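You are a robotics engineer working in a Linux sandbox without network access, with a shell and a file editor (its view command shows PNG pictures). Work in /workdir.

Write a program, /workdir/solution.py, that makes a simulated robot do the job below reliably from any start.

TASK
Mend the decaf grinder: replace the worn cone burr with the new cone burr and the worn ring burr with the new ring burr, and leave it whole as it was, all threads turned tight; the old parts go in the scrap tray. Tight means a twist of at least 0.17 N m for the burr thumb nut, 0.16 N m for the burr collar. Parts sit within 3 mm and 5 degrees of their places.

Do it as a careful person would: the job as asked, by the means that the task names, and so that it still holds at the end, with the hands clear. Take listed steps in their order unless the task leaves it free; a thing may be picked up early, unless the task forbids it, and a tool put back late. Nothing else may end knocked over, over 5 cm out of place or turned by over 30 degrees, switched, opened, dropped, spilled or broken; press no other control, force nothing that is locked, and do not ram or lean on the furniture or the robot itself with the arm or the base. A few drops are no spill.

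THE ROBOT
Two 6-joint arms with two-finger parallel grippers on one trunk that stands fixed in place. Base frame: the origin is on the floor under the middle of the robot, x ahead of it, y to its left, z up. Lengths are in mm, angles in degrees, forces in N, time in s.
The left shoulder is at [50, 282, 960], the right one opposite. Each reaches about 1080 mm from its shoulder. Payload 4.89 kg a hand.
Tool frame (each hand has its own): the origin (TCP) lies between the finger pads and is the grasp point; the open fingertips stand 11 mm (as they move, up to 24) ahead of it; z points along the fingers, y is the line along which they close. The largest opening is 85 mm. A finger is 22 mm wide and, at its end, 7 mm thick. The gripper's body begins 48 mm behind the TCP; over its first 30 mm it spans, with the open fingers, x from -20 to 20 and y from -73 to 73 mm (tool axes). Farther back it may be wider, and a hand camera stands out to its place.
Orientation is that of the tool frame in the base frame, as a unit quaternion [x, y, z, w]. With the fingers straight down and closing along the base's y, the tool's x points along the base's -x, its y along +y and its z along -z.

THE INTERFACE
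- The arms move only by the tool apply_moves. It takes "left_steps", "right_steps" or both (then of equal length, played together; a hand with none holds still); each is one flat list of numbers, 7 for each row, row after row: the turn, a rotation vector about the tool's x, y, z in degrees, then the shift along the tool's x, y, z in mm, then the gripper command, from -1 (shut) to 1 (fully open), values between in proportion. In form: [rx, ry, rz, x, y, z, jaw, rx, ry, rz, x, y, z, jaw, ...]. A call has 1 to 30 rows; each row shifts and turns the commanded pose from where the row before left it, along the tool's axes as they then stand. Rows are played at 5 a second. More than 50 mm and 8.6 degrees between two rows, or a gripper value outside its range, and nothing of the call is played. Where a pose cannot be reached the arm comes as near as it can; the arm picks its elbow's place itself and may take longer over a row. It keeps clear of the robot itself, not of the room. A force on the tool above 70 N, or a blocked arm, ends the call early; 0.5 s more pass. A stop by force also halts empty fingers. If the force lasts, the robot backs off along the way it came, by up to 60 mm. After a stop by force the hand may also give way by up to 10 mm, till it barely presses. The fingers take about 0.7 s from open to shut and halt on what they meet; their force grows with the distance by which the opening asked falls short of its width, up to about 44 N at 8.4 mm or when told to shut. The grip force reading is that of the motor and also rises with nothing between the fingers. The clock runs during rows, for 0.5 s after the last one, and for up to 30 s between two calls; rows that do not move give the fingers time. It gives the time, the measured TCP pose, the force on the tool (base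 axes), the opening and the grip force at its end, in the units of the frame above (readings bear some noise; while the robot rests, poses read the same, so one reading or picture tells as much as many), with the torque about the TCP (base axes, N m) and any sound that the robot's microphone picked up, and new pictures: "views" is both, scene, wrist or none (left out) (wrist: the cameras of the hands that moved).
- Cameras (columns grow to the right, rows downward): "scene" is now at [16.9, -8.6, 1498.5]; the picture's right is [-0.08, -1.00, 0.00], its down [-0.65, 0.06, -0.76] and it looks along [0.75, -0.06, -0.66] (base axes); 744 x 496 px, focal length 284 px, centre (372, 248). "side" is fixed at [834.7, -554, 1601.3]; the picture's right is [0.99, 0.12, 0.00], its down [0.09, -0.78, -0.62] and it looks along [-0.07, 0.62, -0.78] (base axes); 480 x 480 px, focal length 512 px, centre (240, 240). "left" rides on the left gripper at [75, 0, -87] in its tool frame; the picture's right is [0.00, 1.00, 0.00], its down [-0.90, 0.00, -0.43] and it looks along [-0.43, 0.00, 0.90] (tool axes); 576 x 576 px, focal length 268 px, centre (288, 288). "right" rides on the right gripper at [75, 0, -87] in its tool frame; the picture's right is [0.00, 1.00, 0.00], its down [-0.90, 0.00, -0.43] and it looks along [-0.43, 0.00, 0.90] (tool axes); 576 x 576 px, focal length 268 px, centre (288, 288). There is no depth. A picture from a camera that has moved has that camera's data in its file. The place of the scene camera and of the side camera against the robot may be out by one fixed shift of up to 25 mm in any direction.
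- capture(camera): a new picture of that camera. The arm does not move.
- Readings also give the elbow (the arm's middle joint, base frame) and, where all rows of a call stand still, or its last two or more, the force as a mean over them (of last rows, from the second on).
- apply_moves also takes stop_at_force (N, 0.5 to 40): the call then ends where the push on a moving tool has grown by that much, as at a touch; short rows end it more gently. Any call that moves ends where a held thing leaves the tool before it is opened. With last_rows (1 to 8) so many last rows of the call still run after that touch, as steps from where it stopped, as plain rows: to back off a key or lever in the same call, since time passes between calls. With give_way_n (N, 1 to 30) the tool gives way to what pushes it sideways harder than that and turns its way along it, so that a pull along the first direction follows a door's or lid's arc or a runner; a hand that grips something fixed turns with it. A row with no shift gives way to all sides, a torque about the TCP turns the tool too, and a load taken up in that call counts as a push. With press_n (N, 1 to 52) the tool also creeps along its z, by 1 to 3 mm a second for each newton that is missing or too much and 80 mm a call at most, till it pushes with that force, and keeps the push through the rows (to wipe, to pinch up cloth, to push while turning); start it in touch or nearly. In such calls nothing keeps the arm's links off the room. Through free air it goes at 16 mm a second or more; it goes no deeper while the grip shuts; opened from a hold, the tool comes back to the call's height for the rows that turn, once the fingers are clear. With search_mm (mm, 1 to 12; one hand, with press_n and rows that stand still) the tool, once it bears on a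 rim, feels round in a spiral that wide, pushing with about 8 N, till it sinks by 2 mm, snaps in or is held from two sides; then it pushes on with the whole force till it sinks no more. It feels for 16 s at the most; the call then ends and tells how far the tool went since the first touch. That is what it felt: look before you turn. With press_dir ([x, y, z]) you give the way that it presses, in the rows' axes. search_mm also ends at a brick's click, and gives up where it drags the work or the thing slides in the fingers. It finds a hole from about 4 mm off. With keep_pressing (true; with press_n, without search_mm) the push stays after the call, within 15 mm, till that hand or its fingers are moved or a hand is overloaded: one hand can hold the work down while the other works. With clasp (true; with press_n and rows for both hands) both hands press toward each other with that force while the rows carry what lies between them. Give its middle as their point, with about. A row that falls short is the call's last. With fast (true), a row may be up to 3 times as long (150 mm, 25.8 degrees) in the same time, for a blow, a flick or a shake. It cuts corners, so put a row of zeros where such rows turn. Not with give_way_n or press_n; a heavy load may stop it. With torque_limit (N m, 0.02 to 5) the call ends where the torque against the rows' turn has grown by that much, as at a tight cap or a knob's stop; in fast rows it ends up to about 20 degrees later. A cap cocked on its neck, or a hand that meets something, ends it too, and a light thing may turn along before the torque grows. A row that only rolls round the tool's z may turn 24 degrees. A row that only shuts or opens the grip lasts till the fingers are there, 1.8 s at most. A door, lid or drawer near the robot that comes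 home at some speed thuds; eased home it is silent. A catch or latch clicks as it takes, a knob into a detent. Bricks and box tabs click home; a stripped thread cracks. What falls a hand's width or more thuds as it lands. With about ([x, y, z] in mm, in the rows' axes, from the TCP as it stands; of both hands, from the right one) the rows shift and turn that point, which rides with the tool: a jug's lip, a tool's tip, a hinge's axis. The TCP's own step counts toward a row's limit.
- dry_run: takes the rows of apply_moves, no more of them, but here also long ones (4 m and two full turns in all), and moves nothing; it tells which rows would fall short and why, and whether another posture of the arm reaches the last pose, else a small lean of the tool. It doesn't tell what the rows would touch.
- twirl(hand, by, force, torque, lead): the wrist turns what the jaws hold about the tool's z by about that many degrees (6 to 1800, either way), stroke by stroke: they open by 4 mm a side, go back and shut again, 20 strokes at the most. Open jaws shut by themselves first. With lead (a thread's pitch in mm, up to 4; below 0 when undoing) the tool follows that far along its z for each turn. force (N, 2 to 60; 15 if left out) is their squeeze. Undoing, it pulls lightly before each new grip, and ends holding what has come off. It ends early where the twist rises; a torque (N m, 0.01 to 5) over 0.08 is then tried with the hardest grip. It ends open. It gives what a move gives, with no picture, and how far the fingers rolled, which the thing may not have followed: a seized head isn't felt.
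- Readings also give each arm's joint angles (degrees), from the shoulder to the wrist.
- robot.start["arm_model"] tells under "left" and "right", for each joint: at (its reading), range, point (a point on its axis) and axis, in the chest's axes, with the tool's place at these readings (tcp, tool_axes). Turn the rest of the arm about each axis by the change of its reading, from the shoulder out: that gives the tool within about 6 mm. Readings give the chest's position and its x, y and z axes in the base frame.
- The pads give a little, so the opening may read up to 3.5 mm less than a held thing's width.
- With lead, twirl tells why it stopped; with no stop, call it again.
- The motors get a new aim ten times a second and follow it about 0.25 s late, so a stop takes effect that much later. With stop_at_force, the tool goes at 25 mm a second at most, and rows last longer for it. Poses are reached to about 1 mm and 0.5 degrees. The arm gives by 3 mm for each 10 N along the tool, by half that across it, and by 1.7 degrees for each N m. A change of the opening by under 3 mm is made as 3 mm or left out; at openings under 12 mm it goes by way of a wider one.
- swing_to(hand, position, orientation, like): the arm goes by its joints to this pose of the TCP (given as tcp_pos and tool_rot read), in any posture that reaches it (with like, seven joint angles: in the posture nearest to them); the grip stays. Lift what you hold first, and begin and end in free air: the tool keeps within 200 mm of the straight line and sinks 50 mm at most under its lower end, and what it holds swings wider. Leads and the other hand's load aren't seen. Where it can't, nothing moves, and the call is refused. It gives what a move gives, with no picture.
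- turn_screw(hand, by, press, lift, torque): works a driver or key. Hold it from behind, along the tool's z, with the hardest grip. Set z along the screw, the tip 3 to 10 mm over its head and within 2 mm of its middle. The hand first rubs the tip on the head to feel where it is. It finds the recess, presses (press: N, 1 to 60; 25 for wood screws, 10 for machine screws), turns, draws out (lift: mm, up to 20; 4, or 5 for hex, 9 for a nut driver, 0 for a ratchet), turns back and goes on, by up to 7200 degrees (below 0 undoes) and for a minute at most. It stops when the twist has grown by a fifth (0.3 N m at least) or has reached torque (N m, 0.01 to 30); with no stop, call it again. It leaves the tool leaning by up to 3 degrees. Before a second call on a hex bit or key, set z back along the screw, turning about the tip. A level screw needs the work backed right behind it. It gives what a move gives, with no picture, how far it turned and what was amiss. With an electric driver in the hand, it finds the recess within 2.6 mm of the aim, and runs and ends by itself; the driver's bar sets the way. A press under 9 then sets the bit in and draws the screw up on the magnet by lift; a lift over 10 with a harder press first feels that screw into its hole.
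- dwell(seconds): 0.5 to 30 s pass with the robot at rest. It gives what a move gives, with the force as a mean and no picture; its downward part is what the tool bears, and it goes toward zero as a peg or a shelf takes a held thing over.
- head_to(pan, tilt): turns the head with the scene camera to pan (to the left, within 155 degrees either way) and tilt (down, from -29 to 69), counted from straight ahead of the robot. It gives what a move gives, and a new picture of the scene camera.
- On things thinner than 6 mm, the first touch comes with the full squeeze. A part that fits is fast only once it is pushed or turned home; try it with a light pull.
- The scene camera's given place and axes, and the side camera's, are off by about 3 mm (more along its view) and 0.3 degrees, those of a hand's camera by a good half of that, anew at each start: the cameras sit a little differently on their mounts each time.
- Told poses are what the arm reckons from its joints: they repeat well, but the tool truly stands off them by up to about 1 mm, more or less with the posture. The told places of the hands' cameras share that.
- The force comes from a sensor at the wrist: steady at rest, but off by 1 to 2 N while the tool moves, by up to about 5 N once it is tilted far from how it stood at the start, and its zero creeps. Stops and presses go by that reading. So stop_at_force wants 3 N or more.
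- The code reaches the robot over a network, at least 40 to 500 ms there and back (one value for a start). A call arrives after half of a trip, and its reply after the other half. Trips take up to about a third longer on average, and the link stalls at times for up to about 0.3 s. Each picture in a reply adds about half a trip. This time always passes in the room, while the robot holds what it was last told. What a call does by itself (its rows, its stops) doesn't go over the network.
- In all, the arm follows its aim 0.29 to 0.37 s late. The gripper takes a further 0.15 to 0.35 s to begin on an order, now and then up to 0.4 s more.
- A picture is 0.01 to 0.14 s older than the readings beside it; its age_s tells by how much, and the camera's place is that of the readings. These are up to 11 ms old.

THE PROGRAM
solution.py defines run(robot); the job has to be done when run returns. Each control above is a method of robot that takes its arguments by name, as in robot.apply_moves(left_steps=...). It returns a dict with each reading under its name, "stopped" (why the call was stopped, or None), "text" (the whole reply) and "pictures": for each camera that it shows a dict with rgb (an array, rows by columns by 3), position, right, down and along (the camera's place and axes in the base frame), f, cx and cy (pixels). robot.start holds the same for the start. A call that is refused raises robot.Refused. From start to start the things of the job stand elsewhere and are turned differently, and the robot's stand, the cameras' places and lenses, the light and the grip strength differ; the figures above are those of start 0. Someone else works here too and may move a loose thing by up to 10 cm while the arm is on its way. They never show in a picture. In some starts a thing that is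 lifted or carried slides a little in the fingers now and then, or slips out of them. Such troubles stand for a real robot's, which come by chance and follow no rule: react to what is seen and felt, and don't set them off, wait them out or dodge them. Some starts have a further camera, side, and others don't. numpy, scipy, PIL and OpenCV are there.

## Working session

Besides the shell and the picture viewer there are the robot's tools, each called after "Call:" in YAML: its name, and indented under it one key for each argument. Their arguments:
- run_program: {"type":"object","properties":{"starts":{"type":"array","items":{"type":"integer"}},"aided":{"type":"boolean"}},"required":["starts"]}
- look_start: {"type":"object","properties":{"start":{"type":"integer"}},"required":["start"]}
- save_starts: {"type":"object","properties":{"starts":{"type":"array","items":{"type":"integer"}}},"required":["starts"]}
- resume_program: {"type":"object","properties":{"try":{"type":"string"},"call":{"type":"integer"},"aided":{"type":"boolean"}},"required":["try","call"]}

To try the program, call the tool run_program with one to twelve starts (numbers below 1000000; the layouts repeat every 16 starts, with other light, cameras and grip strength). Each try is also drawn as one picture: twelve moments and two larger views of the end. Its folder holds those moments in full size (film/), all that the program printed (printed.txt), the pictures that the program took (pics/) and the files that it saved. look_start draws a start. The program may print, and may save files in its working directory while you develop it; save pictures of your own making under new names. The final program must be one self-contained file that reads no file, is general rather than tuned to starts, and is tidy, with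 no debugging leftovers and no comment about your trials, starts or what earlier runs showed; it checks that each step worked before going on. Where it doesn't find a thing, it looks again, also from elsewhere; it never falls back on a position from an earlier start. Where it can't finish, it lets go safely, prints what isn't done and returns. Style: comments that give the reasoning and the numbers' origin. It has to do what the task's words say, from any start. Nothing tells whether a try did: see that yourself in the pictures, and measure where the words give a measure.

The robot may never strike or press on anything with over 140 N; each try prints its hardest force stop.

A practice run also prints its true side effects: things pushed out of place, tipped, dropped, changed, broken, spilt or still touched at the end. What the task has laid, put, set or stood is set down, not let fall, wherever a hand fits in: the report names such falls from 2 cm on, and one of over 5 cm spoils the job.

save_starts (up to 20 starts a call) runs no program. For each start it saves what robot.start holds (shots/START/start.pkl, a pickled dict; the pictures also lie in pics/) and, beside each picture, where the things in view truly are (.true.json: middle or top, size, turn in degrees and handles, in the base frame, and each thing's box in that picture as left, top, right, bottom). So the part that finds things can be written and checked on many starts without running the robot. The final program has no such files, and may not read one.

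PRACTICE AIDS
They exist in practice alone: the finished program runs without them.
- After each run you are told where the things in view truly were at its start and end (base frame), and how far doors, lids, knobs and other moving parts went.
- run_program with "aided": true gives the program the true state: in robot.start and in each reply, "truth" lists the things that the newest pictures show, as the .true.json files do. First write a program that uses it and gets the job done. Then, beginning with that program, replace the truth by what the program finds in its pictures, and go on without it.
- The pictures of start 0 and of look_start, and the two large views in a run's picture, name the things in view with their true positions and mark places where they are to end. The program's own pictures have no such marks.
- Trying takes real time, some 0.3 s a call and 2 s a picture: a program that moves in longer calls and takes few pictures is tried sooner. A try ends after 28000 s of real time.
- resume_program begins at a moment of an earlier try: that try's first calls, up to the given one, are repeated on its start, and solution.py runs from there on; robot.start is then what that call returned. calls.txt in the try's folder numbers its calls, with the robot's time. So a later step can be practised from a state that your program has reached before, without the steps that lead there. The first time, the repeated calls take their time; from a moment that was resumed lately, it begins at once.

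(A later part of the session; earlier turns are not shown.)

```bash
cd /workdir; cat src/30_things.py; cat src/90_run.py
```

```text
# ---------------------------------------------------------------- the things
# All sizes are in mm, measured on pictures of the parts. Heights on the grinder
# count from the board that it stands on.

CONE = Shape([(14.3, 0), (14.3, 3), (9.1, 18), (9.1, 26)], (5.3, 5.3))
RING = Shape([(22.8, 0), (22.8, 24)], (15.5, 18.85))
NUT = Shape([(8.7, 0), (8.7, 4.4), (12.75, 4.5), (12.6, 13.5), (12.05, 15)], (4.45, 4.45))
COLLAR = Shape([(29.7, 0), (29.8, 26.2), (23.8, 26.3), (23.8, 38)], (27.0, 20.5))

BOARD = np.array([255.0, 580.0])
BOARD_THICK = 12.0
TRAY = np.array([110.0, 130.0])
TRAY_RIM, TRAY_FLOOR = 25.0, 4.0
BODY = np.array([110.0, 120.0])          # the slots lie along its first side
BODY_TOP = 70.0
BURR_SEAT, COLLAR_SEAT, NUT_SEAT = 76.0, 78.0, 102.0
HOLDER_TOP, SHAFT_TOP, NUT_TOP = 86.0, 114.0, 117.0
FLANGE, HOLDER, SHAFT = 36.0, 27.0, 5.0  # radii
TAB_OUT, TAB_TOP = 26.0, 18.0            # the ring's two tabs lie along its x


def rectangle(size, z, corner, spacing):
    """The straight parts of a level rectangle with rounded corners."""
    a, b = np.asarray(size) / 2
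    return [piece for s in (-1, 1) for piece in (
        line([s * a, corner - b, z], [s * a, b - corner, z], int(2 * b / spacing)),
        line([corner - a, s * b, z], [a - corner, s * b, z], int(2 * a / spacing)))]


def tray_outline(eye):
    return joined(rectangle(TRAY, TRAY_RIM, 14, 4))


def nut_outline(eye):
    """The nut's top as it shows against the dark collar, its knurl included."""
    return joined([circle(12.4, NUT.height), circle(NUT.bores[1], NUT.height, 36)])


def head_outline(eye):
    """The nut's and the collar's top rims, on the whole grinder."""
    top = COLLAR_SEAT + COLLAR.height
    return joined([circle(12.4, NUT_TOP), circle(NUT.bores[1], NUT_TOP, 16),
                   circle(COLLAR.profile[-1, 0], top), circle(COLLAR.bores[1], top)])


def body_outline(eye, rounding=14.0):
    """The skyline of the grinder's rounded body, and the top of its chute."""
    half = np.array([*BODY / 2, BODY_TOP / 2 - 2]) - rounding
    middle, axes = (BODY_TOP / 2 + 2) * UP, np.eye(3)
    pieces = [line([-12, -76, 45], [12, -76, 45], 10)] + [line([x, -76, 45], [x, -66, 45], 8) for x in (-12, 12)]
    for k in range(3):
        for s, t in ((1, 1), (1, -1), (-1, 1), (-1, -1)):
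            a, b = s * axes[k - 1], t * axes[k - 2]
            edge = middle + (a + b) * half
            to_eye = np.array([(eye - edge) @ a, (eye - edge) @ b])
            for sign in (-1, 1) if np.linalg.norm(to_eye) > rounding else ():
                angle = np.arctan2(to_eye[1], to_eye[0]) + sign * np.arccos(rounding / np.linalg.norm(to_eye))
                if np.cos(angle) > 0 and np.sin(angle) > 0:
                    at = edge + rounding * (np.cos(angle) * a + np.sin(angle) * b)
                    pieces.append(line(at - 0.9 * half * axes[k], at + 0.9 * half * axes[k], int(half[k] / 2)))
    points, tangents = joined(pieces)
    rays = points[:, None] + np.linspace(0.01, 0.7, 70)[:, None] * (eye - points)[:, None]
    hidden = COLLAR.inside(rays - COLLAR_SEAT * UP, 3.0) | (np.abs(rays - middle) < half + rounding / 2).all(-1)
    return points[~hidden.any(1)], tangents[~hidden.any(1)]


def colour_spots(view, colour, least):
    """The pixels of each patch of brass or red in a view."""
    r, g, b = np.moveaxis(cv2.GaussianBlur(view.rgb, (0, 0), 1.0) + 4, 2, 0)
    mask = {"brass": (g > 1.45 * b) & (r > 1.05 * g) & (r < 1.75 * g) & (r > 45),
            "red": (r > 1.9 * g) & (g < 1.45 * b) & (r > 45)}[colour] & (view.free > 0)
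    count, labels, stats, _ = cv2.connectedComponentsWithStats(mask.astype(np.uint8))
    return [np.argwhere(labels == i)[:, ::-1] for i in range(1, count) if stats[i, 4] >= least]


def find_grinder(views):
    """The foot of the grinder's axis. The leaflet shows brass nuts too, but only
    the real one has round, level rims of the right size in every view."""
    best, foot = 0.0, None
    for view in views:
        spots = [s for s in colour_spots(view, "brass", 40) if len(s) < 2 * np.prod(np.ptp(s, axis=0)) and len(s) < 3000]
        for spot in spots:
            distance = 2 * NUT.radius * view.f / np.ptp(spot, axis=0).max()
            ray = unit(view.on_level(spot.mean(0), view.eye[2] - 100) - view.eye)
            for far in np.arange(0.6, 1.5, 0.015) * distance:
                at, shifts = view.eye + far * ray - NUT_TOP * UP, grid(4, 1.0)
                score = np.mean([scan(head_outline, at, np.eye(3), [v], shifts).max() for v in views])
                if score > best:
                    best, foot = score, at
    return foot, best


def best_turn(outline, foot, yaws, views, half, step, slack=0, allowed=None):
    """The place, yaw and agreement at which an upright outline suits best."""
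    best, shifts = (foot, 0.0, -1.0), grid(half, step)
    for yaw in yaws:
        score = scan(outline, foot, turn(UP, yaw), views, shifts, slack)
        if allowed:
            score = np.where(allowed(foot + shifts, yaw), score, -1.0)
        at = np.unravel_index(score.argmax(), score.shape)
        if score[at] > best[2]:
            best = (foot + shifts[at], float(yaw), float(score[at]))
    return best


def find_tray(views, level):
    best = (None, 0.0, 0.0)
    for view in views:
        for spot in colour_spots(view, "red", 1500):
            flat = view.on_level(spot, level + TRAY_RIM)[:, :2].astype(np.float32)
            middle, size, yaw = cv2.minAreaRect(flat)
            if min(size) > 50 and max(size) < 190:
                yaws = [yaw + a + b for a in (0, 90) for b in range(-8, 9, 2)]
                found = best_turn(tray_outline, np.array([*middle, level]), yaws, views, 30, 1.5, 1)
                best = max(best, found, key=lambda f: f[2])
    return best


def find_board(views, grinder, tray):
    """The board's middle, yaw and score. It carries the grinder and the tray, and
    along all four sides it is less blue than the table beside it."""
    step, best = 2.0, (None, 0.0, -1.0)
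    shifts, (a, b) = grid((260, 520), step), np.round(BOARD / 2 / step).astype(int)
    blues = [np.dstack([np.log(cv2.GaussianBlur(v.rgb[..., 2], (0, 0), 0.8) + 10), v.free]) for v in views]
    for yaw in np.arange(-15, 15.1, 0.5):
        places = (grinder + tray) / 2 + shifts @ turn(UP, yaw).T
        flat = np.array([sample(blue, v.project(places)) for blue, v in zip(blues, views)])
        sides = []
        for k, across, along in ((0, a, b), (1, b, a)):
            ahead, behind = np.roll(flat, -1, k + 1), np.roll(flat, 1, k + 1)
            seen = np.minimum(ahead[..., 1], behind[..., 1]) > 0.99
            rise = (np.tanh((ahead - behind)[..., 0] / 0.05) * seen).sum(0) / np.maximum(seen.sum(0), 1)
            rise = ndimage.uniform_filter1d(rise, 2 * along - 15, axis=1 - k, mode="constant")
            sides += [np.roll(ndimage.maximum_filter1d(s * rise, 2, axis=k), -s * across, k) for s in (-1, 1)]
        score = np.mean(sides, axis=0)
        for p in (grinder, tray):
            score[(np.abs((p - places) @ turn(UP, yaw))[..., :2] > BOARD / 2 - 30).any(-1)] = -1
        at = np.unravel_index(score.argmax(), score.shape)
        best = max(best, (places[at], float(yaw), float(score[at])), key=lambda f: f[2])
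    # Soft shade beside the board widens that step; the sharp edges then fix its place.
    middle, yaw, _ = best_turn(lambda eye: joined(rectangle(BOARD, 0.0, 15, 8)), best[0],
                               best[1] + np.arange(-2, 2.1, 0.25), views, (6, 20), 1.0, 1)
    return middle, yaw, best[2]


def resting(shape, axis):
    """How far above its support a part's middle is, with its axis this way."""
    r, z = shape.profile.T
    return -((z - shape.height / 2) * axis[2] - r * np.hypot(*axis[:2])).min()


def tilted(tilt, count):
    return [np.cos(np.radians(tilt)) * UP + np.sin(np.radians(tilt)) * heading(a)
            for a in np.arange(count) * 360 / count]


def busy_places(views, places, step):
    """For a grid of places: how much they show edges of all directions, as a part
    does and as bare board, a shadow's edge or the board's rim do not."""
    total, count = 0.0, 0.0
    for view in views:
        uv = view.project(places)
        grain = sample(view.grain, uv)
        layers = np.dstack([grain, np.linalg.norm(grain, axis=-1), sample(view.free, uv)])
        soft = ndimage.gaussian_filter(layers, (8 / step, 8 / step, 0))
        total = total + soft[..., 2] - np.linalg.norm(soft[..., :2], axis=-1)
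        count = count + soft[..., 3]
    return total / np.maximum(count, 1.0)


def lay(shape, support, R):
    """The foot of a part with these axes that rests on the point support."""
    return support + resting(shape, R[:, 2]) * UP - R[:, 2] * shape.height / 2


def guess_poses(shape, axes, views, support, half, step):
    """For each axis, the (agreement, foot, R) of a part that rests near support; the best
    first. They count by the two views that show it best: it may be hidden in others."""
    guesses, shifts = [], grid(half, step)
    views = [v for v in views if any(v.shows(p) for p in support + shape.height / 2 * UP + half * BALL * [1, 1, 0])]
    for axis in axes if views else ():
        R = tilt_to(axis)
        foot = lay(shape, support, R)
        scores = np.sort([scan(shape.outline, foot, R, [v], shifts, 1) for v in views], axis=0)
        score = ndimage.gaussian_filter(scores[-2:].mean(0), 0.5)
        at = np.unravel_index(score.argmax(), score.shape)
        guesses.append((float(score[at]), foot + shifts[at], R))
    return sorted(guesses, key=lambda g: -g[0])


def find_tabs(foot, R, views):
    """R, spun about the ring's axis till the tabs lie along its x, and how many times
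    better that spin suits than any other. All else on the ring looks the same from one
    degree to the next; a tab is a patch 14 degrees wide that differs from both sides."""
    section = np.array([(r, TAB_TOP) for r in np.linspace(24, TAB_OUT, 8)]
                       + [(TAB_OUT, z) for z in np.arange(1, TAB_TOP, 1.5)])
    own = section[:, :1, None] * circle(1.0, 0.0, 360)[0] + section[:, 1:, None] * UP
    total, count = 0.0, 0.0
    for view in views:
        eye, uv = R.T @ (view.eye - foot), view.project(foot + own @ R.T)
        rays = own[:, :, None] + np.linspace(0.02, 0.3, 20)[:, None] * (eye - own)[:, :, None]
        seen = ~RING.inside(rays, 0.7).any(-1) & (sample(view.free, uv) > 0.99)
        seen = seen & np.roll(seen, 11, 1) & np.roll(seen, -11, 1)
        grey = np.log(sample(cv2.GaussianBlur(view.rgb.mean(2), (0, 0), 0.6), uv) + 15)
        soft = ndimage.uniform_filter1d(grey, 5, axis=1, mode="wrap")
        patch = np.maximum((soft - np.roll(soft, 13, 1)) * (soft - np.roll(soft, -13, 1)), 0)
        step = np.abs(np.roll(grey, 2, 1) - np.roll(grey, -2, 1))
        signs = np.minimum(np.sqrt([patch, np.roll(step, 7, 1) * np.roll(step, -7, 1)]), 0.25).sum(0)
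        total, count = total + (signs * seen).sum(0), count + seen.sum(0)
    score = (total[:180] + total[180:]) / np.maximum(count[:180] + count[180:], 12)
    score = ndimage.gaussian_filter1d(score, 2, mode="wrap")
    spin = score.argmax()
    rival = score[np.abs(wrap(np.arange(180) - spin, 180)) > 22].max()
    return R @ turn(UP, spin), score[spin] / max(rival, 1e-3)

def run(robot):
    # Waists are the parts' widths where they are taken. The lowest tip height keeps the
    # fingers off what is under the part; higher ones are for a leaning hand.
    collar = Part("collar", COLLAR, COLLAR_SEAT, 60.0, (10, 13, 16, 19), pitch=2.0, lead_in=6.0)
    nut = Part("nut", NUT, NUT_SEAT, 25.2, (3, 5, 7, 9, 11), pitch=1.25, lead_in=7.5)
    worn_ring, new_ring = (Part(age + " ring burr", RING, BURR_SEAT, 45.8, (9, 12, 14, 16)) for age in ("worn", "new"))
    worn_cone, new_cone = (Part(age + " cone burr", CONE, BURR_SEAT, 18.6, (18,)) for age in ("worn", "new"))
    for part in (collar, worn_ring, nut, worn_cone):
        part.fitted = True
    mender = Mender(robot, [collar, worn_ring, nut, worn_cone, new_cone, new_ring])

    def find_things():
        views = mender.survey()
        for part in (new_ring, new_cone):
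            mender.search(part, views)

    steps = [("find the grinder and the new burrs", find_things),
             ("take the collar off", lambda: mender.deliver(collar, "board")),
             ("put the worn ring burr in the tray", lambda: mender.deliver(worn_ring, "tray")),
             ("take the nut off", lambda: mender.deliver(nut, "board")),
             ("put the worn cone burr in the tray", lambda: mender.deliver(worn_cone, "tray")),
             ("fit the new cone burr", lambda: mender.deliver(new_cone, "seat")),
             ("screw the nut tight", lambda: mender.screw_on(nut)),
             ("fit the new ring burr", lambda: mender.deliver(new_ring, "seat")),
             ("screw the collar tight", lambda: mender.screw_on(collar))]
    try:
        while steps:
            steps[0][1]()
            print("done:", steps.pop(0)[0])
    except (Trouble, robot.Refused) as why:
        print("stopping:", why)
        print("not done:", "; ".join(name for name, _ in steps))
    try:
        if mender.bench.grinder is not None:
            mender.empty_hands()
            for arm in mender.arms:
                mender.park(arm)
    except (Trouble, robot.Refused) as why:
        print("the hands could not be drawn back:", why)
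```

```bash
cd /workdir; cat src/40_bench.py
```

```text
# ---------------------------------------------------------------- the bench

STEEPEST = 66.0     # degrees from upright: tilted further, the hand's body would meet the table


class Part:
    """One of the six loose parts, and what is known of where it is."""

    def __init__(self, name, shape, seat, waist, tip_heights, pitch=0.0, lead_in=0.0):
        self.name, self.shape, self.seat = name, shape, seat
        self.waist = waist                       # its width where the fingers take it
        self.tip_heights = tip_heights           # how far above its foot their tips may be
        self.pitch, self.lead_in = pitch, lead_in    # not yet screwed on, it rests lead_in high
        self.radius = TAB_OUT if shape is RING else shape.radius
        # The tilts at which it can rest: upright, on its side (the cone on both rims), upside down.
        self.stances = (0.0, 102.7 if shape is CONE else 90.0, 180.0)
        self.foot, self.R = None, np.eye(3)
        self.fitted = self.tumbled = False       # tumbled: it may lie any way up
        self.hold = None                         # its foot and axes in the tool's, while held

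    middle = property(lambda self: self.foot + self.R[:, 2] * self.shape.height / 2)
    tilt = property(lambda self: angle_between(self.R[:, 2], UP))
    widest = property(lambda self: self.waist if self.tilt < 50 else 2 * self.radius)
    opening = property(lambda self: self.widest + 15)

    def hold_for(self, spin, lean, tip_height):
        """The hold with the tool turned thus against the part. From below, the tips' height
        counts from its top; from the side, they reach 5 mm past its axis."""
        tool, tip = down(spin, lean), tip_height * UP
        if abs(lean) >= 180 - STEEPEST:
            tip = self.shape.height * UP - tip
        elif abs(lean) > STEEPEST:
            tip = tip + 11 * UP + 5 * tool[:, 2]
        return (tip_ahead(self.waist) * tool[:, 2] - tip) @ tool, tool.T

    def skin(self, foot, R, margin=0.0):
        heights = np.linspace(-margin, self.shape.height + margin, 4)
        rings = [circle(r, z, 16)[0] for z in heights for r in (self.radius + margin, self.radius / 2, 0.0)]
        return foot + np.concatenate(rings) @ R.T

    def backing(self, hold):
        """How far the tool has to draw back for the fingertips to be well clear of it."""
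        return tip_ahead(self.waist) - self.skin(*hold)[:, 2].min() + 6


def tool_pose(hold, foot, R):
    tool = R @ hold[1].T
    return foot - tool @ hold[0], tool


def outside(*past):
    """The distance to a solid from the distances past its faces; below 0 inside."""
    return np.sqrt(sum(np.maximum(d, 0) ** 2 for d in past)) + np.minimum(functools.reduce(np.maximum, past), 0)


def own_axes(points, origin, R):
    return np.moveaxis((points - origin) @ R, -1, 0)


def box_distance(points, foot, yaw, size, height):
    x, y, z = np.abs(own_axes(points, foot + height / 2 * UP, turn(UP, yaw)))
    return outside(x - size[0] / 2, y - size[1] / 2, z - height / 2)


def drum_distance(points, foot, R, radius, height):
    x, y, z = own_axes(points, foot, R)
    return outside(np.sqrt(x * x + y * y) - radius, np.abs(z - height / 2) - height / 2)


def cheapest(options, further):
    """Of (cost, choice) pairs: the least sum with further(choice), which is slow to
    work out and gives a cost of 0 or more and a result. Returns sum and result."""
    best = (np.inf, None)
    for cost, choice in sorted(options, key=lambda o: o[0]):
        if cost >= best[0] - 0.5:
            break
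        more, result = further(choice)
        if cost + more < best[0]:
            best = (cost + more, result)
    return best


class Bench:
    """Where everything stands, and how a hand can get at it."""

    def __init__(self, parts):
        self.parts, self.strays = parts, []      # strays: places where something unknown lies
        self.grinder = self.board = self.tray = None
        self.grinder_yaw = self.board_yaw = self.tray_yaw = 0.0

    level = property(lambda self: self.grinder[2])

    def inset(self, points, middle, yaw, size):
        """How far inside a level rectangle the points are."""
        x, y, _ = np.abs(own_axes(points, middle, turn(UP, yaw)))
        return -outside(x - size[0] / 2, y - size[1] / 2)

    def on_board(self, points):
        return self.inset(points, self.board, self.board_yaw, BOARD)

    def in_tray(self, points):
        return self.inset(points, self.tray, self.tray_yaw, TRAY)

    def on_body(self, points):
        return self.inset(points, self.grinder, self.grinder_yaw, BODY)

    def off_axis(self, point):
        return np.hypot(*(point - self.grinder)[:2])

    def on_axis(self, part):
        return part.foot is not None and self.off_axis(part.middle) < 3 and part.tilt < 10

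    def ground(self, points):
        """The points, dropped on to whatever is under them."""
        z = np.select([self.on_body(points) > 0, self.in_tray(points) > 0, self.on_board(points) > 0],
                      [BODY_TOP, TRAY_FLOOR, 0.0], -BOARD_THICK)
        return points + (self.level + z - points[..., 2])[..., None] * UP

    def past_grinder(self, views, height):
        """The views, blind where the grinder's body and head hide what rests at this height."""
        if height > self.level + BODY_TOP / 2:
            return views
        body = block(*np.outer(BODY / 2 - 3, (-1, 1)), (45, BODY_TOP - 3)) @ turn(UP, self.grinder_yaw).T
        head = np.concatenate([circle(FLANGE, BODY_TOP)[0], circle(RING.radius, NUT_TOP)[0]])
        return [view.behind([self.grinder + body, self.grinder + head]) for view in views]

    def standing(self, points, skip):
        """The distances to the things that stand about."""
        chute = self.grinder + turn(UP, self.grinder_yaw) @ [0, -68, 0]
        d = [box_distance(points, self.grinder, self.grinder_yaw, BODY + 4, BODY_TOP - 10),
             box_distance(points, chute, self.grinder_yaw, (90, 4), 45),      # its switch
             box_distance(points, chute, self.grinder_yaw, (28, 22), 47)]
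        d += [drum_distance(points, p.foot, p.R, p.radius, p.shape.height) for p in self.parts
              if p is not skip and p.foot is not None and p.hold is None and not p.fitted]
        if self.tray is not None:
            wall = np.abs(self.in_tray(points) - 3) - 3
            d.append(outside(wall, points[..., 2] - self.level - TRAY_RIM))
        if self.board is not None:
            # The leaflet, 290 high, stands 15 behind the board and leans back by 1 in 4.
            x, _, z = own_axes(points, self.board, turn(UP, self.board_yaw))
            d.append(outside(BOARD[0] / 2 + 15 + z / 4 - x, z - 290))
        return np.min(d, axis=0)

    def room(self, points, skip=None):
        """The least distance to what a part may rest on, which is known to a millimetre,
        and the least distance to what stands about."""
        level = np.eye(3)
        d = [points[:, 2] - self.level + BOARD_THICK,
             box_distance(points, self.grinder, self.grinder_yaw, BODY, BODY_TOP)]
        d += [drum_distance(points, self.grinder, level, r, top)
              for r, top in ((FLANGE, BURR_SEAT), (HOLDER, HOLDER_TOP), (SHAFT, SHAFT_TOP))]
        d += [drum_distance(points, p.foot, p.R, p.radius, p.shape.height)
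              for p in self.parts if p is not skip and p.fitted]
        if self.board is not None:
            d += [box_distance(points, self.board - BOARD_THICK * UP, self.board_yaw, BOARD + 10, BOARD_THICK),
                  box_distance(points, self.tray, self.tray_yaw, TRAY, TRAY_FLOOR)]
        return np.min(d), self.standing(points, skip).min()

    def clearance(self, arm, p, R):
        """The room round an arm at this pose, with what it carries."""
        points = arm.body(p, R, arm.width)
        if arm.load:
            points = np.concatenate([points, p + arm.load.skin(*arm.load.hold) @ R.T])
        return min(self.room(points))

    def route(self, arm, goal):
        """Poses that lead to goal: up, across and down, as low as leaves 12 mm all round."""
        ends = [(arm.pos, arm.rot), goal]
        own = np.concatenate([hand_points(round(arm.width))] + ([arm.load.skin(*arm.load.hold)] if arm.load else []))
        tight = [self.clearance(arm, *end) for end in ends]

        def via(p, R, height):
            p = p + max(0.0, self.level + height - (p + own @ R.T)[:, 2].min()) * UP
            while arm.spare_reach(p, R) < 0.5:
                p = p - 3 * heading(arm.bearing(p))
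            return p, R

        def lack(path):
            poses = [q for a, b in zip(ends[:1] + path, path) for q in arm.between(a, b, 10, 12)]
            worst = 0.0
            for p, R in poses:
                wanted = min(12, *(t + 0.15 * np.linalg.norm(p - end[0]) - 0.5 for t, end in zip(tight, ends)))
                got = self.clearance(arm, p, R)
                if got < min(2, min(tight) - 0.5) or arm.spare_reach(p, R) < -8:
                    return np.inf, None
                worst = max(worst, wanted - got)
            return 30 * worst, path

        # 50 mm is above any loose part, also one that someone has moved unseen.
        cost, path = cheapest([(h, [via(*end, h) for end in ends] + [goal]) for h in (50, 75, 100, 135, 170, 220)], lack)
        if path is None:
            raise Setback("no clear way for the %s hand" % arm.name)
        return path

    def vantage(self, arm, target, distance, yaw, aside=0.0):
        """A clear pose from which the camera sees target, as near and as upright as may be.
        The target is that far ahead of the TCP, and aside toward the camera."""
        ahead, options = arm.bearing(target), []
        for more in (0, 15, 30, 50, 75, 105, 140, 200):
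            for lean in range(0, 50, 3):
                R = turn(heading(ahead - 90), lean) @ down(ahead + yaw)
                p = target - R @ [aside, 0, distance + more]
                if arm.spare_reach(p, R) > 5:
                    options.append((more + 2 * lean, (p, R)))
        pose = cheapest(options, lambda pose: (0 if self.clearance(arm, *pose) > 12 else np.inf, pose))[1]
        if pose is None:
            raise Setback("the %s hand can't get a view" % arm.name)
        return pose

    def lift(self, part, foot, R):
        """How far straight up a part has to go from this pose to be free."""
        middle = foot + R[:, 2] * part.shape.height / 2
        top = NUT_TOP + 2 if self.off_axis(middle) < FLANGE else TRAY_RIM + 10 if self.in_tray(middle) > 0 else 15
        return max(self.level + top - middle[2] + resting(part.shape, R[:, 2]), 8.0)

    def stretch(self, arm, part, hold, foot, R):
        """What it costs in reach, tilt and roll to hold a part at this pose."""
        p, tool = tool_pose(hold, foot, R)
        tilt = angle_between(tool[:, 2], -UP)
        if tilt > STEEPEST:
            return np.inf
        reach = min(arm.spare_reach(q, tool) for q in (p, p + self.lift(part, foot, R) * UP, p - 25 * tool[:, 2]))
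        roll = abs(arm.roll(p, tool))
        if reach < 0.5 or roll > 155:
            return np.inf
        return max(0, 12 - reach) + roll / 30 + tilt / 4 + max(0, tilt - 45)

    def crowding(self, arm, part, hold, foot, R):
        """What it costs in lack of room for the fingers, shut or open and drawing back."""
        p, tool = tool_pose(hold, foot, R)
        points = arm.body(p, tool, part.waist)
        lowest = points[points[:, 2].argmin()]
        if lowest[2] < self.ground(lowest)[2]:
            return np.inf
        way = np.linspace(p, p - part.backing(hold) * tool[:, 2], 3)
        under, beside = self.room(np.concatenate([points] + [arm.body(q, tool, part.opening) for q in way]), part)
        return np.inf if min(under, beside) < 1.4 else 2 * max(0, 10 - beside)

    def spots(self, part, goal, arms):
        """Places for a part, each with its cost: its seat, in the tray, or free board in
        reach of these arms."""
        if goal == "seat":
            return [(0.0, self.grinder + (part.seat + part.lead_in) * UP)]
        if goal == "tray":
            own = grid(TRAY / 2 - part.radius - 10, 4).reshape(-1, 3)
            places = self.tray + TRAY_FLOOR * UP + own @ turn(UP, self.tray_yaw).T
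            # The ring goes a little to one end, which leaves the other for the cone.
            costs = np.linalg.norm(own - [0, 14 if part.shape is RING else -30, 0], axis=1) / 5
            wanted = 14
        else:
            places = self.board + grid(BOARD / 2 - part.radius - 10, 8).reshape(-1, 3) @ turn(UP, self.board_yaw).T
            places = places[self.in_tray(places) < 0]
            reach = np.array([[arm.spare_reach(p + 75 * UP, FLIP) for arm in arms] for p in places])
            costs = ((np.maximum(30 - reach, 0) / 4 + 2 * np.maximum(5 - reach, 0)).sum(1)
                     + np.linalg.norm(places - self.grinder, axis=1) / 40
                     + np.maximum(part.radius + 35 - self.on_board(places), 0) / 3)
            wanted = 55
        free = np.min([self.standing(places + 10 * UP, part)]
                      + [np.linalg.norm(places - s, axis=1) - 25 for s in self.strays], axis=0) - part.radius
        costs = np.where(free > 4, costs + np.maximum(wanted - free, 0), np.inf)
        chosen = []
        for i in np.argsort(costs)[:np.isfinite(costs).sum()]:
            if len(chosen) < 12 and all(np.linalg.norm(places[i] - p) > wanted / 2 for _, p in chosen):
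                chosen.append((costs[i], places[i]))
        chosen = [(cost - chosen[0][0], p) for cost, p in chosen]
        if goal != "tray" and self.in_tray(part.middle) < 0:
            chosen += [(cost + 100, p) for cost, p in self.spots(part, "tray", arms)[:3]]     # as a last resort
        return chosen

    def placing(self, arm, part, hold, spots, stance):
        """The cost, and the part's foot and axes, of the best way to set it down at a spot."""
        # It is tipped about the closing line, to the side that leaves the tool steeper.
        tipped = min((turn(hold[1][1], s * stance) for s in (1, -1)), key=lambda R: R[2] @ hold[1][2])
        options = []
        for cost, spot in spots:
            keyed = part.shape is RING and self.off_axis(spot) < 1
            for spin in self.grinder_yaw + np.arange(0, 360, 180 if keyed else 15):
                R = turn(UP, spin) @ tipped
                pose = (lay(part.shape, spot, R), R)
                ahead = self.righting(arm, part, *pose) if stance == part.stances[1] and self.in_tray(spot) < 0 else 0
                options.append((cost + ahead + self.stretch(arm, part, hold, *pose), pose))
        return cheapest(options, lambda pose: (self.crowding(arm, part, hold, *pose), pose))

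    def righting(self, arm, part, foot, R):
        """A cost for laying a part on its side where the hand can't then come at it
        from its top end, at 45 degrees, to stand it up."""
        toward = unit(R[:, 2] + UP)
        wrist = foot + np.array([60, 100, 140])[:, None] * toward
        tool = tilt_to(toward) @ FLIP
        return max(0, 20 - arm.spare_reach(foot, tool)) + max(0, 60 - self.standing(wrist, part).min()) / 2

    def taking(self, arms, part, spots, stance, most_lean):
        """The cost of the best way to take a part to one of the spots; its arm, hold and last pose."""
        # A ring is taken across its plain wall; its tabs stay within 40 degrees of the tool's x.
        tabbed = part.shape is RING and part.tilt < 50
        spins = [s for s in range(0, 360, 10) if not tabbed or abs(wrap(s, 180)) <= 40]
        leans = [a for a in range(-180, 180, 5) if abs(abs(a) - stance) <= most_lean]
        heights = part.tip_heights
        if part.pitch and part.fitted:
            leans, heights = [0] * (0 in leans), heights[:1]
        options, placings = [], {}
        for arm, spin, lean in itertools.product(arms, spins, leans):
            hold = part.hold_for(spin, lean, heights[0])
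            cost = abs(abs(lean) - stance) / 2 + self.stretch(arm, part, hold, part.foot, part.R)
            options += [(cost + h - heights[0], (arm, spin, lean, h)) for h in heights]

        def further(choice):
            arm, spin, lean, height = choice
            hold = part.hold_for(spin, lean, height)
            key = (arm, spin % 180 if tabbed and len(spots) == 1 else 0, lean, height)
            cost = self.crowding(arm, part, hold, part.foot, part.R)
            if cost == np.inf:
                return cost, None
            if key not in placings:
                placings[key] = self.placing(arm, part, hold, spots, stance)
            return cost + placings[key][0], (arm, hold, placings[key][1])

        return cheapest(options, further)
```

```bash
cd /workdir; cat src/50_look.py
```

```text
# ---------------------------------------------------------------- looking round

class Scout:
    """Moves the hands about and keeps the picture of the bench up to date."""

    def __init__(self, robot, parts):
        self.link = Link(robot)
        self.arms = [Arm(self.link, name) for name in ("left", "right")]
        self.bench, self.worker = Bench(parts), None

    def move(self, arm, p, R, mm=25.0, **options):
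        """A straight move; says whether it was stopped. A part that slips out is a setback."""
        stopped = arm.follow([(p, R)], mm, **options)
        self.check_grip(arm)
        return stopped

    def check_grip(self, arm):
        part = arm.load
        if part and arm.width < part.waist - 5:
            part.foot, part.R = self.bench.ground(arm.pos + arm.rot @ part.hold[0]), np.eye(3)
            part.hold, part.tumbled, arm.load = None, True, None
            raise Setback("the %s slipped out of the fingers" % part.name)

    def travel(self, arm, p, R):
        for other in self.arms:
            if other is not arm:
                self.park(other)
        self.go(arm, p, R)

    def go(self, arm, p, R):
        arm.parked = False
        for via, Q in self.bench.route(arm, (p, R)):
            if np.linalg.norm(via - arm.pos) > 1.5 or np.abs(Q - arm.rot).max() > 0.03:
                stopped = self.move(arm, via, Q, 25 if arm.load else 40)
                if stopped:
                    raise Setback("the %s hand was stopped: %s" % (arm.name, stopped))

    def park(self, arm):
        if not arm.parked:
            self.go(arm, arm.rest, FLIP)
            arm.parked = True

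    def look(self, arm, target, distance, yaw=0.0, aside=0.0):
        if arm.opening < 80:
            arm.jaws(85)
        self.travel(arm, *self.bench.vantage(arm, target, distance, yaw, aside))
        return arm.picture()

    def arm_for(self, place):
        """The working hand if it gets there with a lean of some 15 degrees, else the nearer."""
        return max(self.arms, key=lambda arm: min(arm.spare_reach(place + 50 * UP, FLIP) + 60, 0)
                   + (arm is self.worker))

    def set_grinder(self, foot):
        """Notes the grinder's place; what sits on it goes along."""
        bench = self.bench
        for part in bench.parts:
            if bench.on_axis(part):
                part.foot = foot + (part.foot[2] - bench.level) * UP
            elif part.fitted:
                part.foot = foot + part.seat * UP
            if part.fitted:
                part.R = turn(UP, bench.grinder_yaw)
        bench.grinder = foot

    def overview(self):
        """Views of the whole table, from well above anything on it, and the grinder in them."""
        for arm in self.arms:
            arm.jaws(85)
            arm.follow([(arm.rest, FLIP)], 40)
        for x, y, lean in ((790, 150, 10), (700, 100, 20), (760, 260, 5)):
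            views = []
            for arm in self.arms:
                arm.follow([(np.array([x, arm.side * y, 1060.0]), down(0, lean))], 40)
                views.append(arm.picture())
                arm.follow([(arm.rest, FLIP)], 40)
                arm.parked = True
            foot, score = find_grinder(views)
            if score > 0.45:
                self.set_grinder(foot)
                return views
        raise Trouble("the grinder was not found")

    def measure_grinder(self):
        """Finds the grinder's axis and height, and the error of both cameras with it."""
        bench = self.bench
        arm = self.worker = max(self.arms, key=lambda arm: arm.spare_reach(bench.grinder + 160 * UP, FLIP))
        foot, score = find_grinder([self.look(arm, bench.grinder + NUT_TOP * UP, 90, yaw, 25) for yaw in (-60, 60)])
        if score < 0.5:
            raise Setback("that was not the grinder")
        self.set_grinder(foot)
        # A camera's height is the one error that rolling the wrist doesn't show, so the nut is touched.
        arm.jaws(0)
        top, R = foot + (NUT_TOP + tip_ahead(0)) * UP, down(arm.bearing(foot))
        self.travel(arm, top + 16 * UP, R)
        touched = self.move(arm, top - 12 * UP, R, 1.5, stop_at_force=4)
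        self.set_grinder(foot + (arm.pos - top)[2] * UP)
        self.move(arm, arm.pos + 16 * UP, R)
        if not touched:
            raise Setback("the nut was not felt")
        for arm in sorted(self.arms, key=lambda arm: arm is self.worker):
            views = [self.look(arm, bench.grinder + NUT_TOP * UP, 28, yaw, aside)
                     for yaw, aside in ((90, 75), (90, -25), (0, 0), (-90, -25), (-90, 75))]
            arm.camera.reset()
            foot, met = calibrate(nut_outline, bench.grinder + NUT_SEAT * UP, views)
            self.set_grinder(foot - NUT_SEAT * UP)
        if met < 0.45:
            raise Setback("the nut's outline does not fit")
        return views

    def measure_yaw(self, near, others=()):
        """The turn of the grinder's body, which is also that of the slots for the ring's tabs."""
        bench = self.bench
        _, yaw, _ = best_turn(body_outline, bench.grinder, np.arange(0, 360, 2), [*near, *others], 0, 1.5)
        _, R, _ = fit(body_outline, bench.grinder, turn(UP, yaw), near, (1, 1, 1, 0, 0, 3), (5, 4, 3, 3))
        bench.grinder_yaw = float(np.degrees(np.arctan2(R[1, 0], R[0, 0])))
        self.set_grinder(bench.grinder)

    def measure_board(self, views):
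        bench = self.bench
        tray, tray_yaw, score = find_tray(views, bench.level)
        if score < 0.5:
            raise Setback("the scrap tray was not found")
        board, board_yaw, _ = find_board(views, bench.grinder, tray)
        bench.tray, bench.tray_yaw, bench.board, bench.board_yaw = tray, tray_yaw, board, board_yaw

    def sweep(self, back=0.0, yaw=0.0):
        """Views along the board, near enough to tell the parts."""
        places = self.bench.board + np.array([[back, y, 0] for y in (220, 80, -60, -200)]) @ turn(UP, self.bench.board_yaw).T
        nearest = [max(self.arms, key=lambda arm: arm.spare_reach(p, FLIP)) for p in places]
        return [self.look(arm, p, 200, yaw, 25) for arm, p in zip(nearest, places)]

    def survey(self):
        """Finds the grinder, the tray and the board; returns views of the board."""
        for _ in range(3):
            try:
                high = self.overview()
                near = self.measure_grinder()
                self.measure_board(high)
                low = self.sweep()
                self.measure_board(high + low)
                self.measure_yaw(near, low)
                return high + low
            except Setback as why:
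                print("looking again:", why)
        raise Trouble("the bench could not be made out")

    def flange_outline(self, eye):
        """The bright flange's rim, as far as the parts on the grinder leave it to be seen."""
        points, tangents = circle(FLANGE, BURR_SEAT, 72)
        rays = points[:, None] + np.linspace(0.01, 0.4, 40)[:, None] * (eye - points)[:, None]
        seen = np.ones(len(points), bool)
        for part in filter(self.bench.on_axis, self.bench.parts):
            seen &= ~part.shape.inside(rays - (part.foot[2] - self.bench.level) * UP, 1.0).any(1)
        return points[seen], tangents[seen]

    def check_grinder(self, closely=False):
        """Makes sure that the grinder stands where it stood, or finds it anew."""
        bench, arm, level = self.bench, self.worker, np.eye(3)
        view = self.look(arm, bench.grinder + BURR_SEAT * UP, 85, 0, 30)
        foot, score = best_shift(self.flange_outline, bench.grinder, level, [view], 5, 0.25)
        if score > 0.5 and bench.off_axis(foot) < 0.9 and not closely:
            return
        if score <= 0.5 or bench.off_axis(foot) > 4:
            views = [self.look(arm, bench.grinder + BURR_SEAT * UP, 170, yaw, 50) for yaw in (-50, 50)]
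            foot, score = best_shift(self.flange_outline, bench.grinder, level, views, 120, 1.0)
            if score < 0.4:
                raise Setback("the grinder is not to be seen")
            self.set_grinder(foot)
        views = [view] + [self.look(arm, foot + BURR_SEAT * UP, 85, yaw, 50) for yaw in (-90, 90)]
        self.set_grinder(fit(self.flange_outline, foot, level, views, (3, 3, 0, 0, 0, 0))[0])
        self.measure_yaw(views)

    def check_tray(self):
        """Makes sure that the tray stands where it stood, or finds it anew with what is in it."""
        bench = self.bench
        views = bench.past_grinder([self.look(self.arm_for(bench.tray), bench.tray, 130, 0, 30)], bench.level)
        tray, yaw, score = best_turn(tray_outline, bench.tray, bench.tray_yaw + np.arange(-3, 4), views, 6, 0.75)
        if score < 0.6:
            tray, yaw, score = find_tray(self.sweep(), bench.level)
            if score < 0.5:
                raise Setback("the scrap tray is not to be seen")
            for part in bench.parts:
                if part.foot is not None and bench.in_tray(part.middle) > 0:
                    part.foot = tray + turn(UP, yaw - bench.tray_yaw) @ (part.foot - bench.tray)
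        bench.tray, bench.tray_yaw = tray, yaw

    def is_bare(self, part, spot):
        """Whether no other part has been moved on to this spot; notes it if one has."""
        bench, spot = self.bench, self.bench.ground(spot)
        views = bench.past_grinder([self.look(self.arm_for(spot), spot, 130, 0, 30)], bench.level)
        for other in bench.parts:
            if other is not part and not other.fitted:
                for score, foot, _ in guess_poses(other.shape, [UP], views, spot, part.radius + other.radius + 15, 0.8):
                    if score > 0.62 and bench.standing(foot + 10 * UP, None) > 0:
                        bench.strays.append(foot)
                        return False
        return True

    def ways_to_lie(self, part, near, wide):
        """Sets of axes that a part may have within wide of here, each with the point that it
        would rest on; likeliest first. It can be tipped only where it has something to lean on."""
        bench = self.bench
        about = near + np.concatenate([[0 * UP], circle(wide, 0.0, 12)[0]])
        supports = [near + (z - near[2]) * UP for z in dict.fromkeys(bench.ground(about)[:, 2])]
        for support in supports:
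            yield [UP] + ([-UP] + tilted(part.stances[1], 24) if part.tumbled else []), support
        if len(supports) > 1 or part.tumbled:
            tilts = range(16, 180 if part.tumbled else 40, 16)
            for support in supports if part.tumbled else [min(supports, key=lambda s: s[2])]:
                yield [axis for tilt in tilts for axis in tilted(tilt, int(36 * np.sin(np.radians(tilt))) + 4)], support
        if part.tumbled and bench.off_axis(near) < FLANGE + 10:
            for height in np.arange(BURR_SEAT, SHAFT_TOP + 1, 4):
                axes = [axis for tilt in range(0, 181, 20) for axis in tilted(tilt, int(18 * np.sin(np.radians(tilt))) + 1)]
                yield axes, near + (bench.level + height - near[2]) * UP

    def inspect(self, part, near):
        """Looks for a part close to this place, from three sides; says whether it is there."""
        bench, shape, arm = self.bench, part.shape, self.arm_for(near)
        target = near + max(bench.ground(near)[2] + shape.height / 2 - near[2], 0) * UP
        seen = [self.look(arm, target, 60, yaw) for yaw in (-70, 0, 70)]
        best = (0.0, None, None, seen)
        for axes, support in self.ways_to_lie(part, near, part.radius + 15):
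            views = bench.past_grinder(seen, support[2])
            for _, foot, R in guess_poses(shape, axes, views, support, 22, 0.8 if len(axes) == 1 else 1.0)[:4]:
                square = abs(R[2, 2]) > 0.999 and support[2] < bench.level + BURR_SEAT
                loose = (3, 3, 0.5, 0, 0, 0) if square else (3, 3, 3, 8, 8, 8)
                foot, R, _ = fit(shape.outline, foot, R, views, loose, (5, 4, 3, 2, 1.5))
                score = best_shift(shape.outline, foot, R, views, 0, 1)[1] + 0.03 * square
                if self.is_free(part, foot, R):
                    best = max(best, (score, foot, R, views), key=lambda b: b[0])
            if best[0] > 0.68:
                break
        score, foot, R, views = best
        if score < (0.6 if part.tumbled else 0.55):      # among many poses, some fit by chance
            return False
        part.foot, part.R = foot, find_tabs(foot, R, views)[0] if shape is RING else R
        part.tumbled = part.tumbled and part.tilt > 1
        bench.strays = [s for s in bench.strays if np.linalg.norm(s - foot) > 45]
        return True

    def is_free(self, part, foot, R):
        """Whether a part could be at this pose: not in the place of another of its kind."""
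        middle = foot + R[:, 2] * part.shape.height / 2
        return not any(np.linalg.norm(other.middle - middle) < part.shape.height / 2 for other in self.bench.parts
                       if other is not part and other.foot is not None)

    def candidates(self, part, views, last):
        """The places in these views that might be the part, likeliest first. Those are tried
        that show edges, and those round its last place and round the grinder, which may hide it."""
        bench = self.bench
        past = bench.past_grinder(views, bench.level)
        places = bench.ground(bench.board + grid(BOARD / 2 + 100, 2.0) @ turn(UP, bench.board_yaw).T) + 13 * UP
        busy = busy_places(past, places, 2.0)
        busy[(bench.standing(places, part) < 8) | (bench.on_body(places) > -8)] = 0
        peaks = (busy == ndimage.maximum_filter(busy, 13)) & (busy > 0.2)
        tiles = [(place, 20) for place in places[peaks][np.argsort(-busy[peaks])[:12]]]
        tiles += [(at + shift, 32) for at in (bench.grinder, last) if at is not None for shift in grid(60, 60).reshape(-1, 3)]
        ranked = []
        for place, half in tiles:
            for axes, support in self.ways_to_lie(part, place, half + 12):
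                if len(axes) > 50:
                    break
                for score, foot, R in guess_poses(part.shape, axes, past if support[2] < bench.level + 20 else views,
                                                  support, half, 1.5)[:2]:
                    middle = foot + R[:, 2] * part.shape.height / 2
                    borne = abs(bench.ground(middle)[2] - support[2]) <= BOARD_THICK + 1
                    if borne and self.is_free(part, foot, R):
                        ranked.append((score, middle))
        ranked += [(0.45 + b / 4, place) for b, place in zip(busy[peaks], places[peaks])]
        if part.tumbled:
            ranked.append((0.6, bench.grinder + HOLDER_TOP * UP))
        chosen = []
        for _, place in sorted(ranked, key=lambda r: -r[0]):
            if all(np.linalg.norm((place - other)[:2]) > 18 for other in chosen):
                chosen.append(place)
        return chosen[:4]

    def search(self, part, views=None):
        """Finds a part anywhere on the board, looking from other places if need be."""
        last = None if part.foot is None else part.middle
        if part.tumbled:
            views = [self.look(self.arm_for(last), self.bench.ground(last), 150, yaw, 25) for yaw in (-70, 0, 70)]
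        for back, yaw in [(0, 0)] * (1 + part.tumbled) + [(70, 60), (-70, -60)]:
            for place in self.candidates(part, views or self.sweep(back, yaw), last):
                try:
                    if self.inspect(part, place):
                        return
                except Setback as why:
                    print("passing over a place:", why)
            views, part.tumbled = None, True
        raise Trouble("the %s was not found" % part.name)

    def gauge(self, part, view):
        """How far above its seat a part stands on the grinder's axis, and how well it shows."""
        seat, level = self.bench.grinder + part.seat * UP, np.eye(3)
        shifts = np.arange(-2, 16, 0.25)[:, None, None] * UP + np.arange(-1, 1.1, 0.5)[:, None] * view.tool[:, 1]
        score = scan(part.shape.outline, seat, level, [view], shifts)
        foot, _, _ = fit(part.shape.outline, seat + shifts.reshape(-1, 3)[score.argmax()], level, [view],
                         (0.2, 0.2, 3, 0, 0, 0), (2, 1.5, 1.5))
        return (foot - seat)[2], score.max()

    def has_crept(self, arm, part):
        """Sees whether the part has sagged or pivoted between the pads, and if so brings its
        hold up to date. One picture tells a sag to about 2 mm and a pivot to about 4 degrees."""
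        view, (foot, R) = arm.picture().from_tool(), part.hold
        sags = np.arange(-2, 14, 0.5)[:, None, None] * unit(-arm.rot[2] * [1, 0, 1])
        shifts, pads = sags + np.arange(-1, 1.1, 0.5)[:, None] * [0, 1, 0], (tip_ahead(part.waist) - 5) * UP
        best = (-1.0, foot, R)
        for pivot in range(-30, 31, 3):
            Q = turn([0, 1, 0], pivot)
            at = pads + Q @ (foot - pads)
            score = scan(part.shape.outline, at, Q @ R, [view], shifts).max(1) - 0.1 * (pivot != 0)
            best = max(best, (score.max(), at + sags[score.argmax(), 0], Q @ R), key=lambda b: b[0])
        crept = best[0] > 0.4 and (np.linalg.norm(best[1] - foot) > 2.4 or angle_between(best[2][:, 2], R[:, 2]) > 4)
        if crept:
            part.hold = best[1:]
        return crept
```

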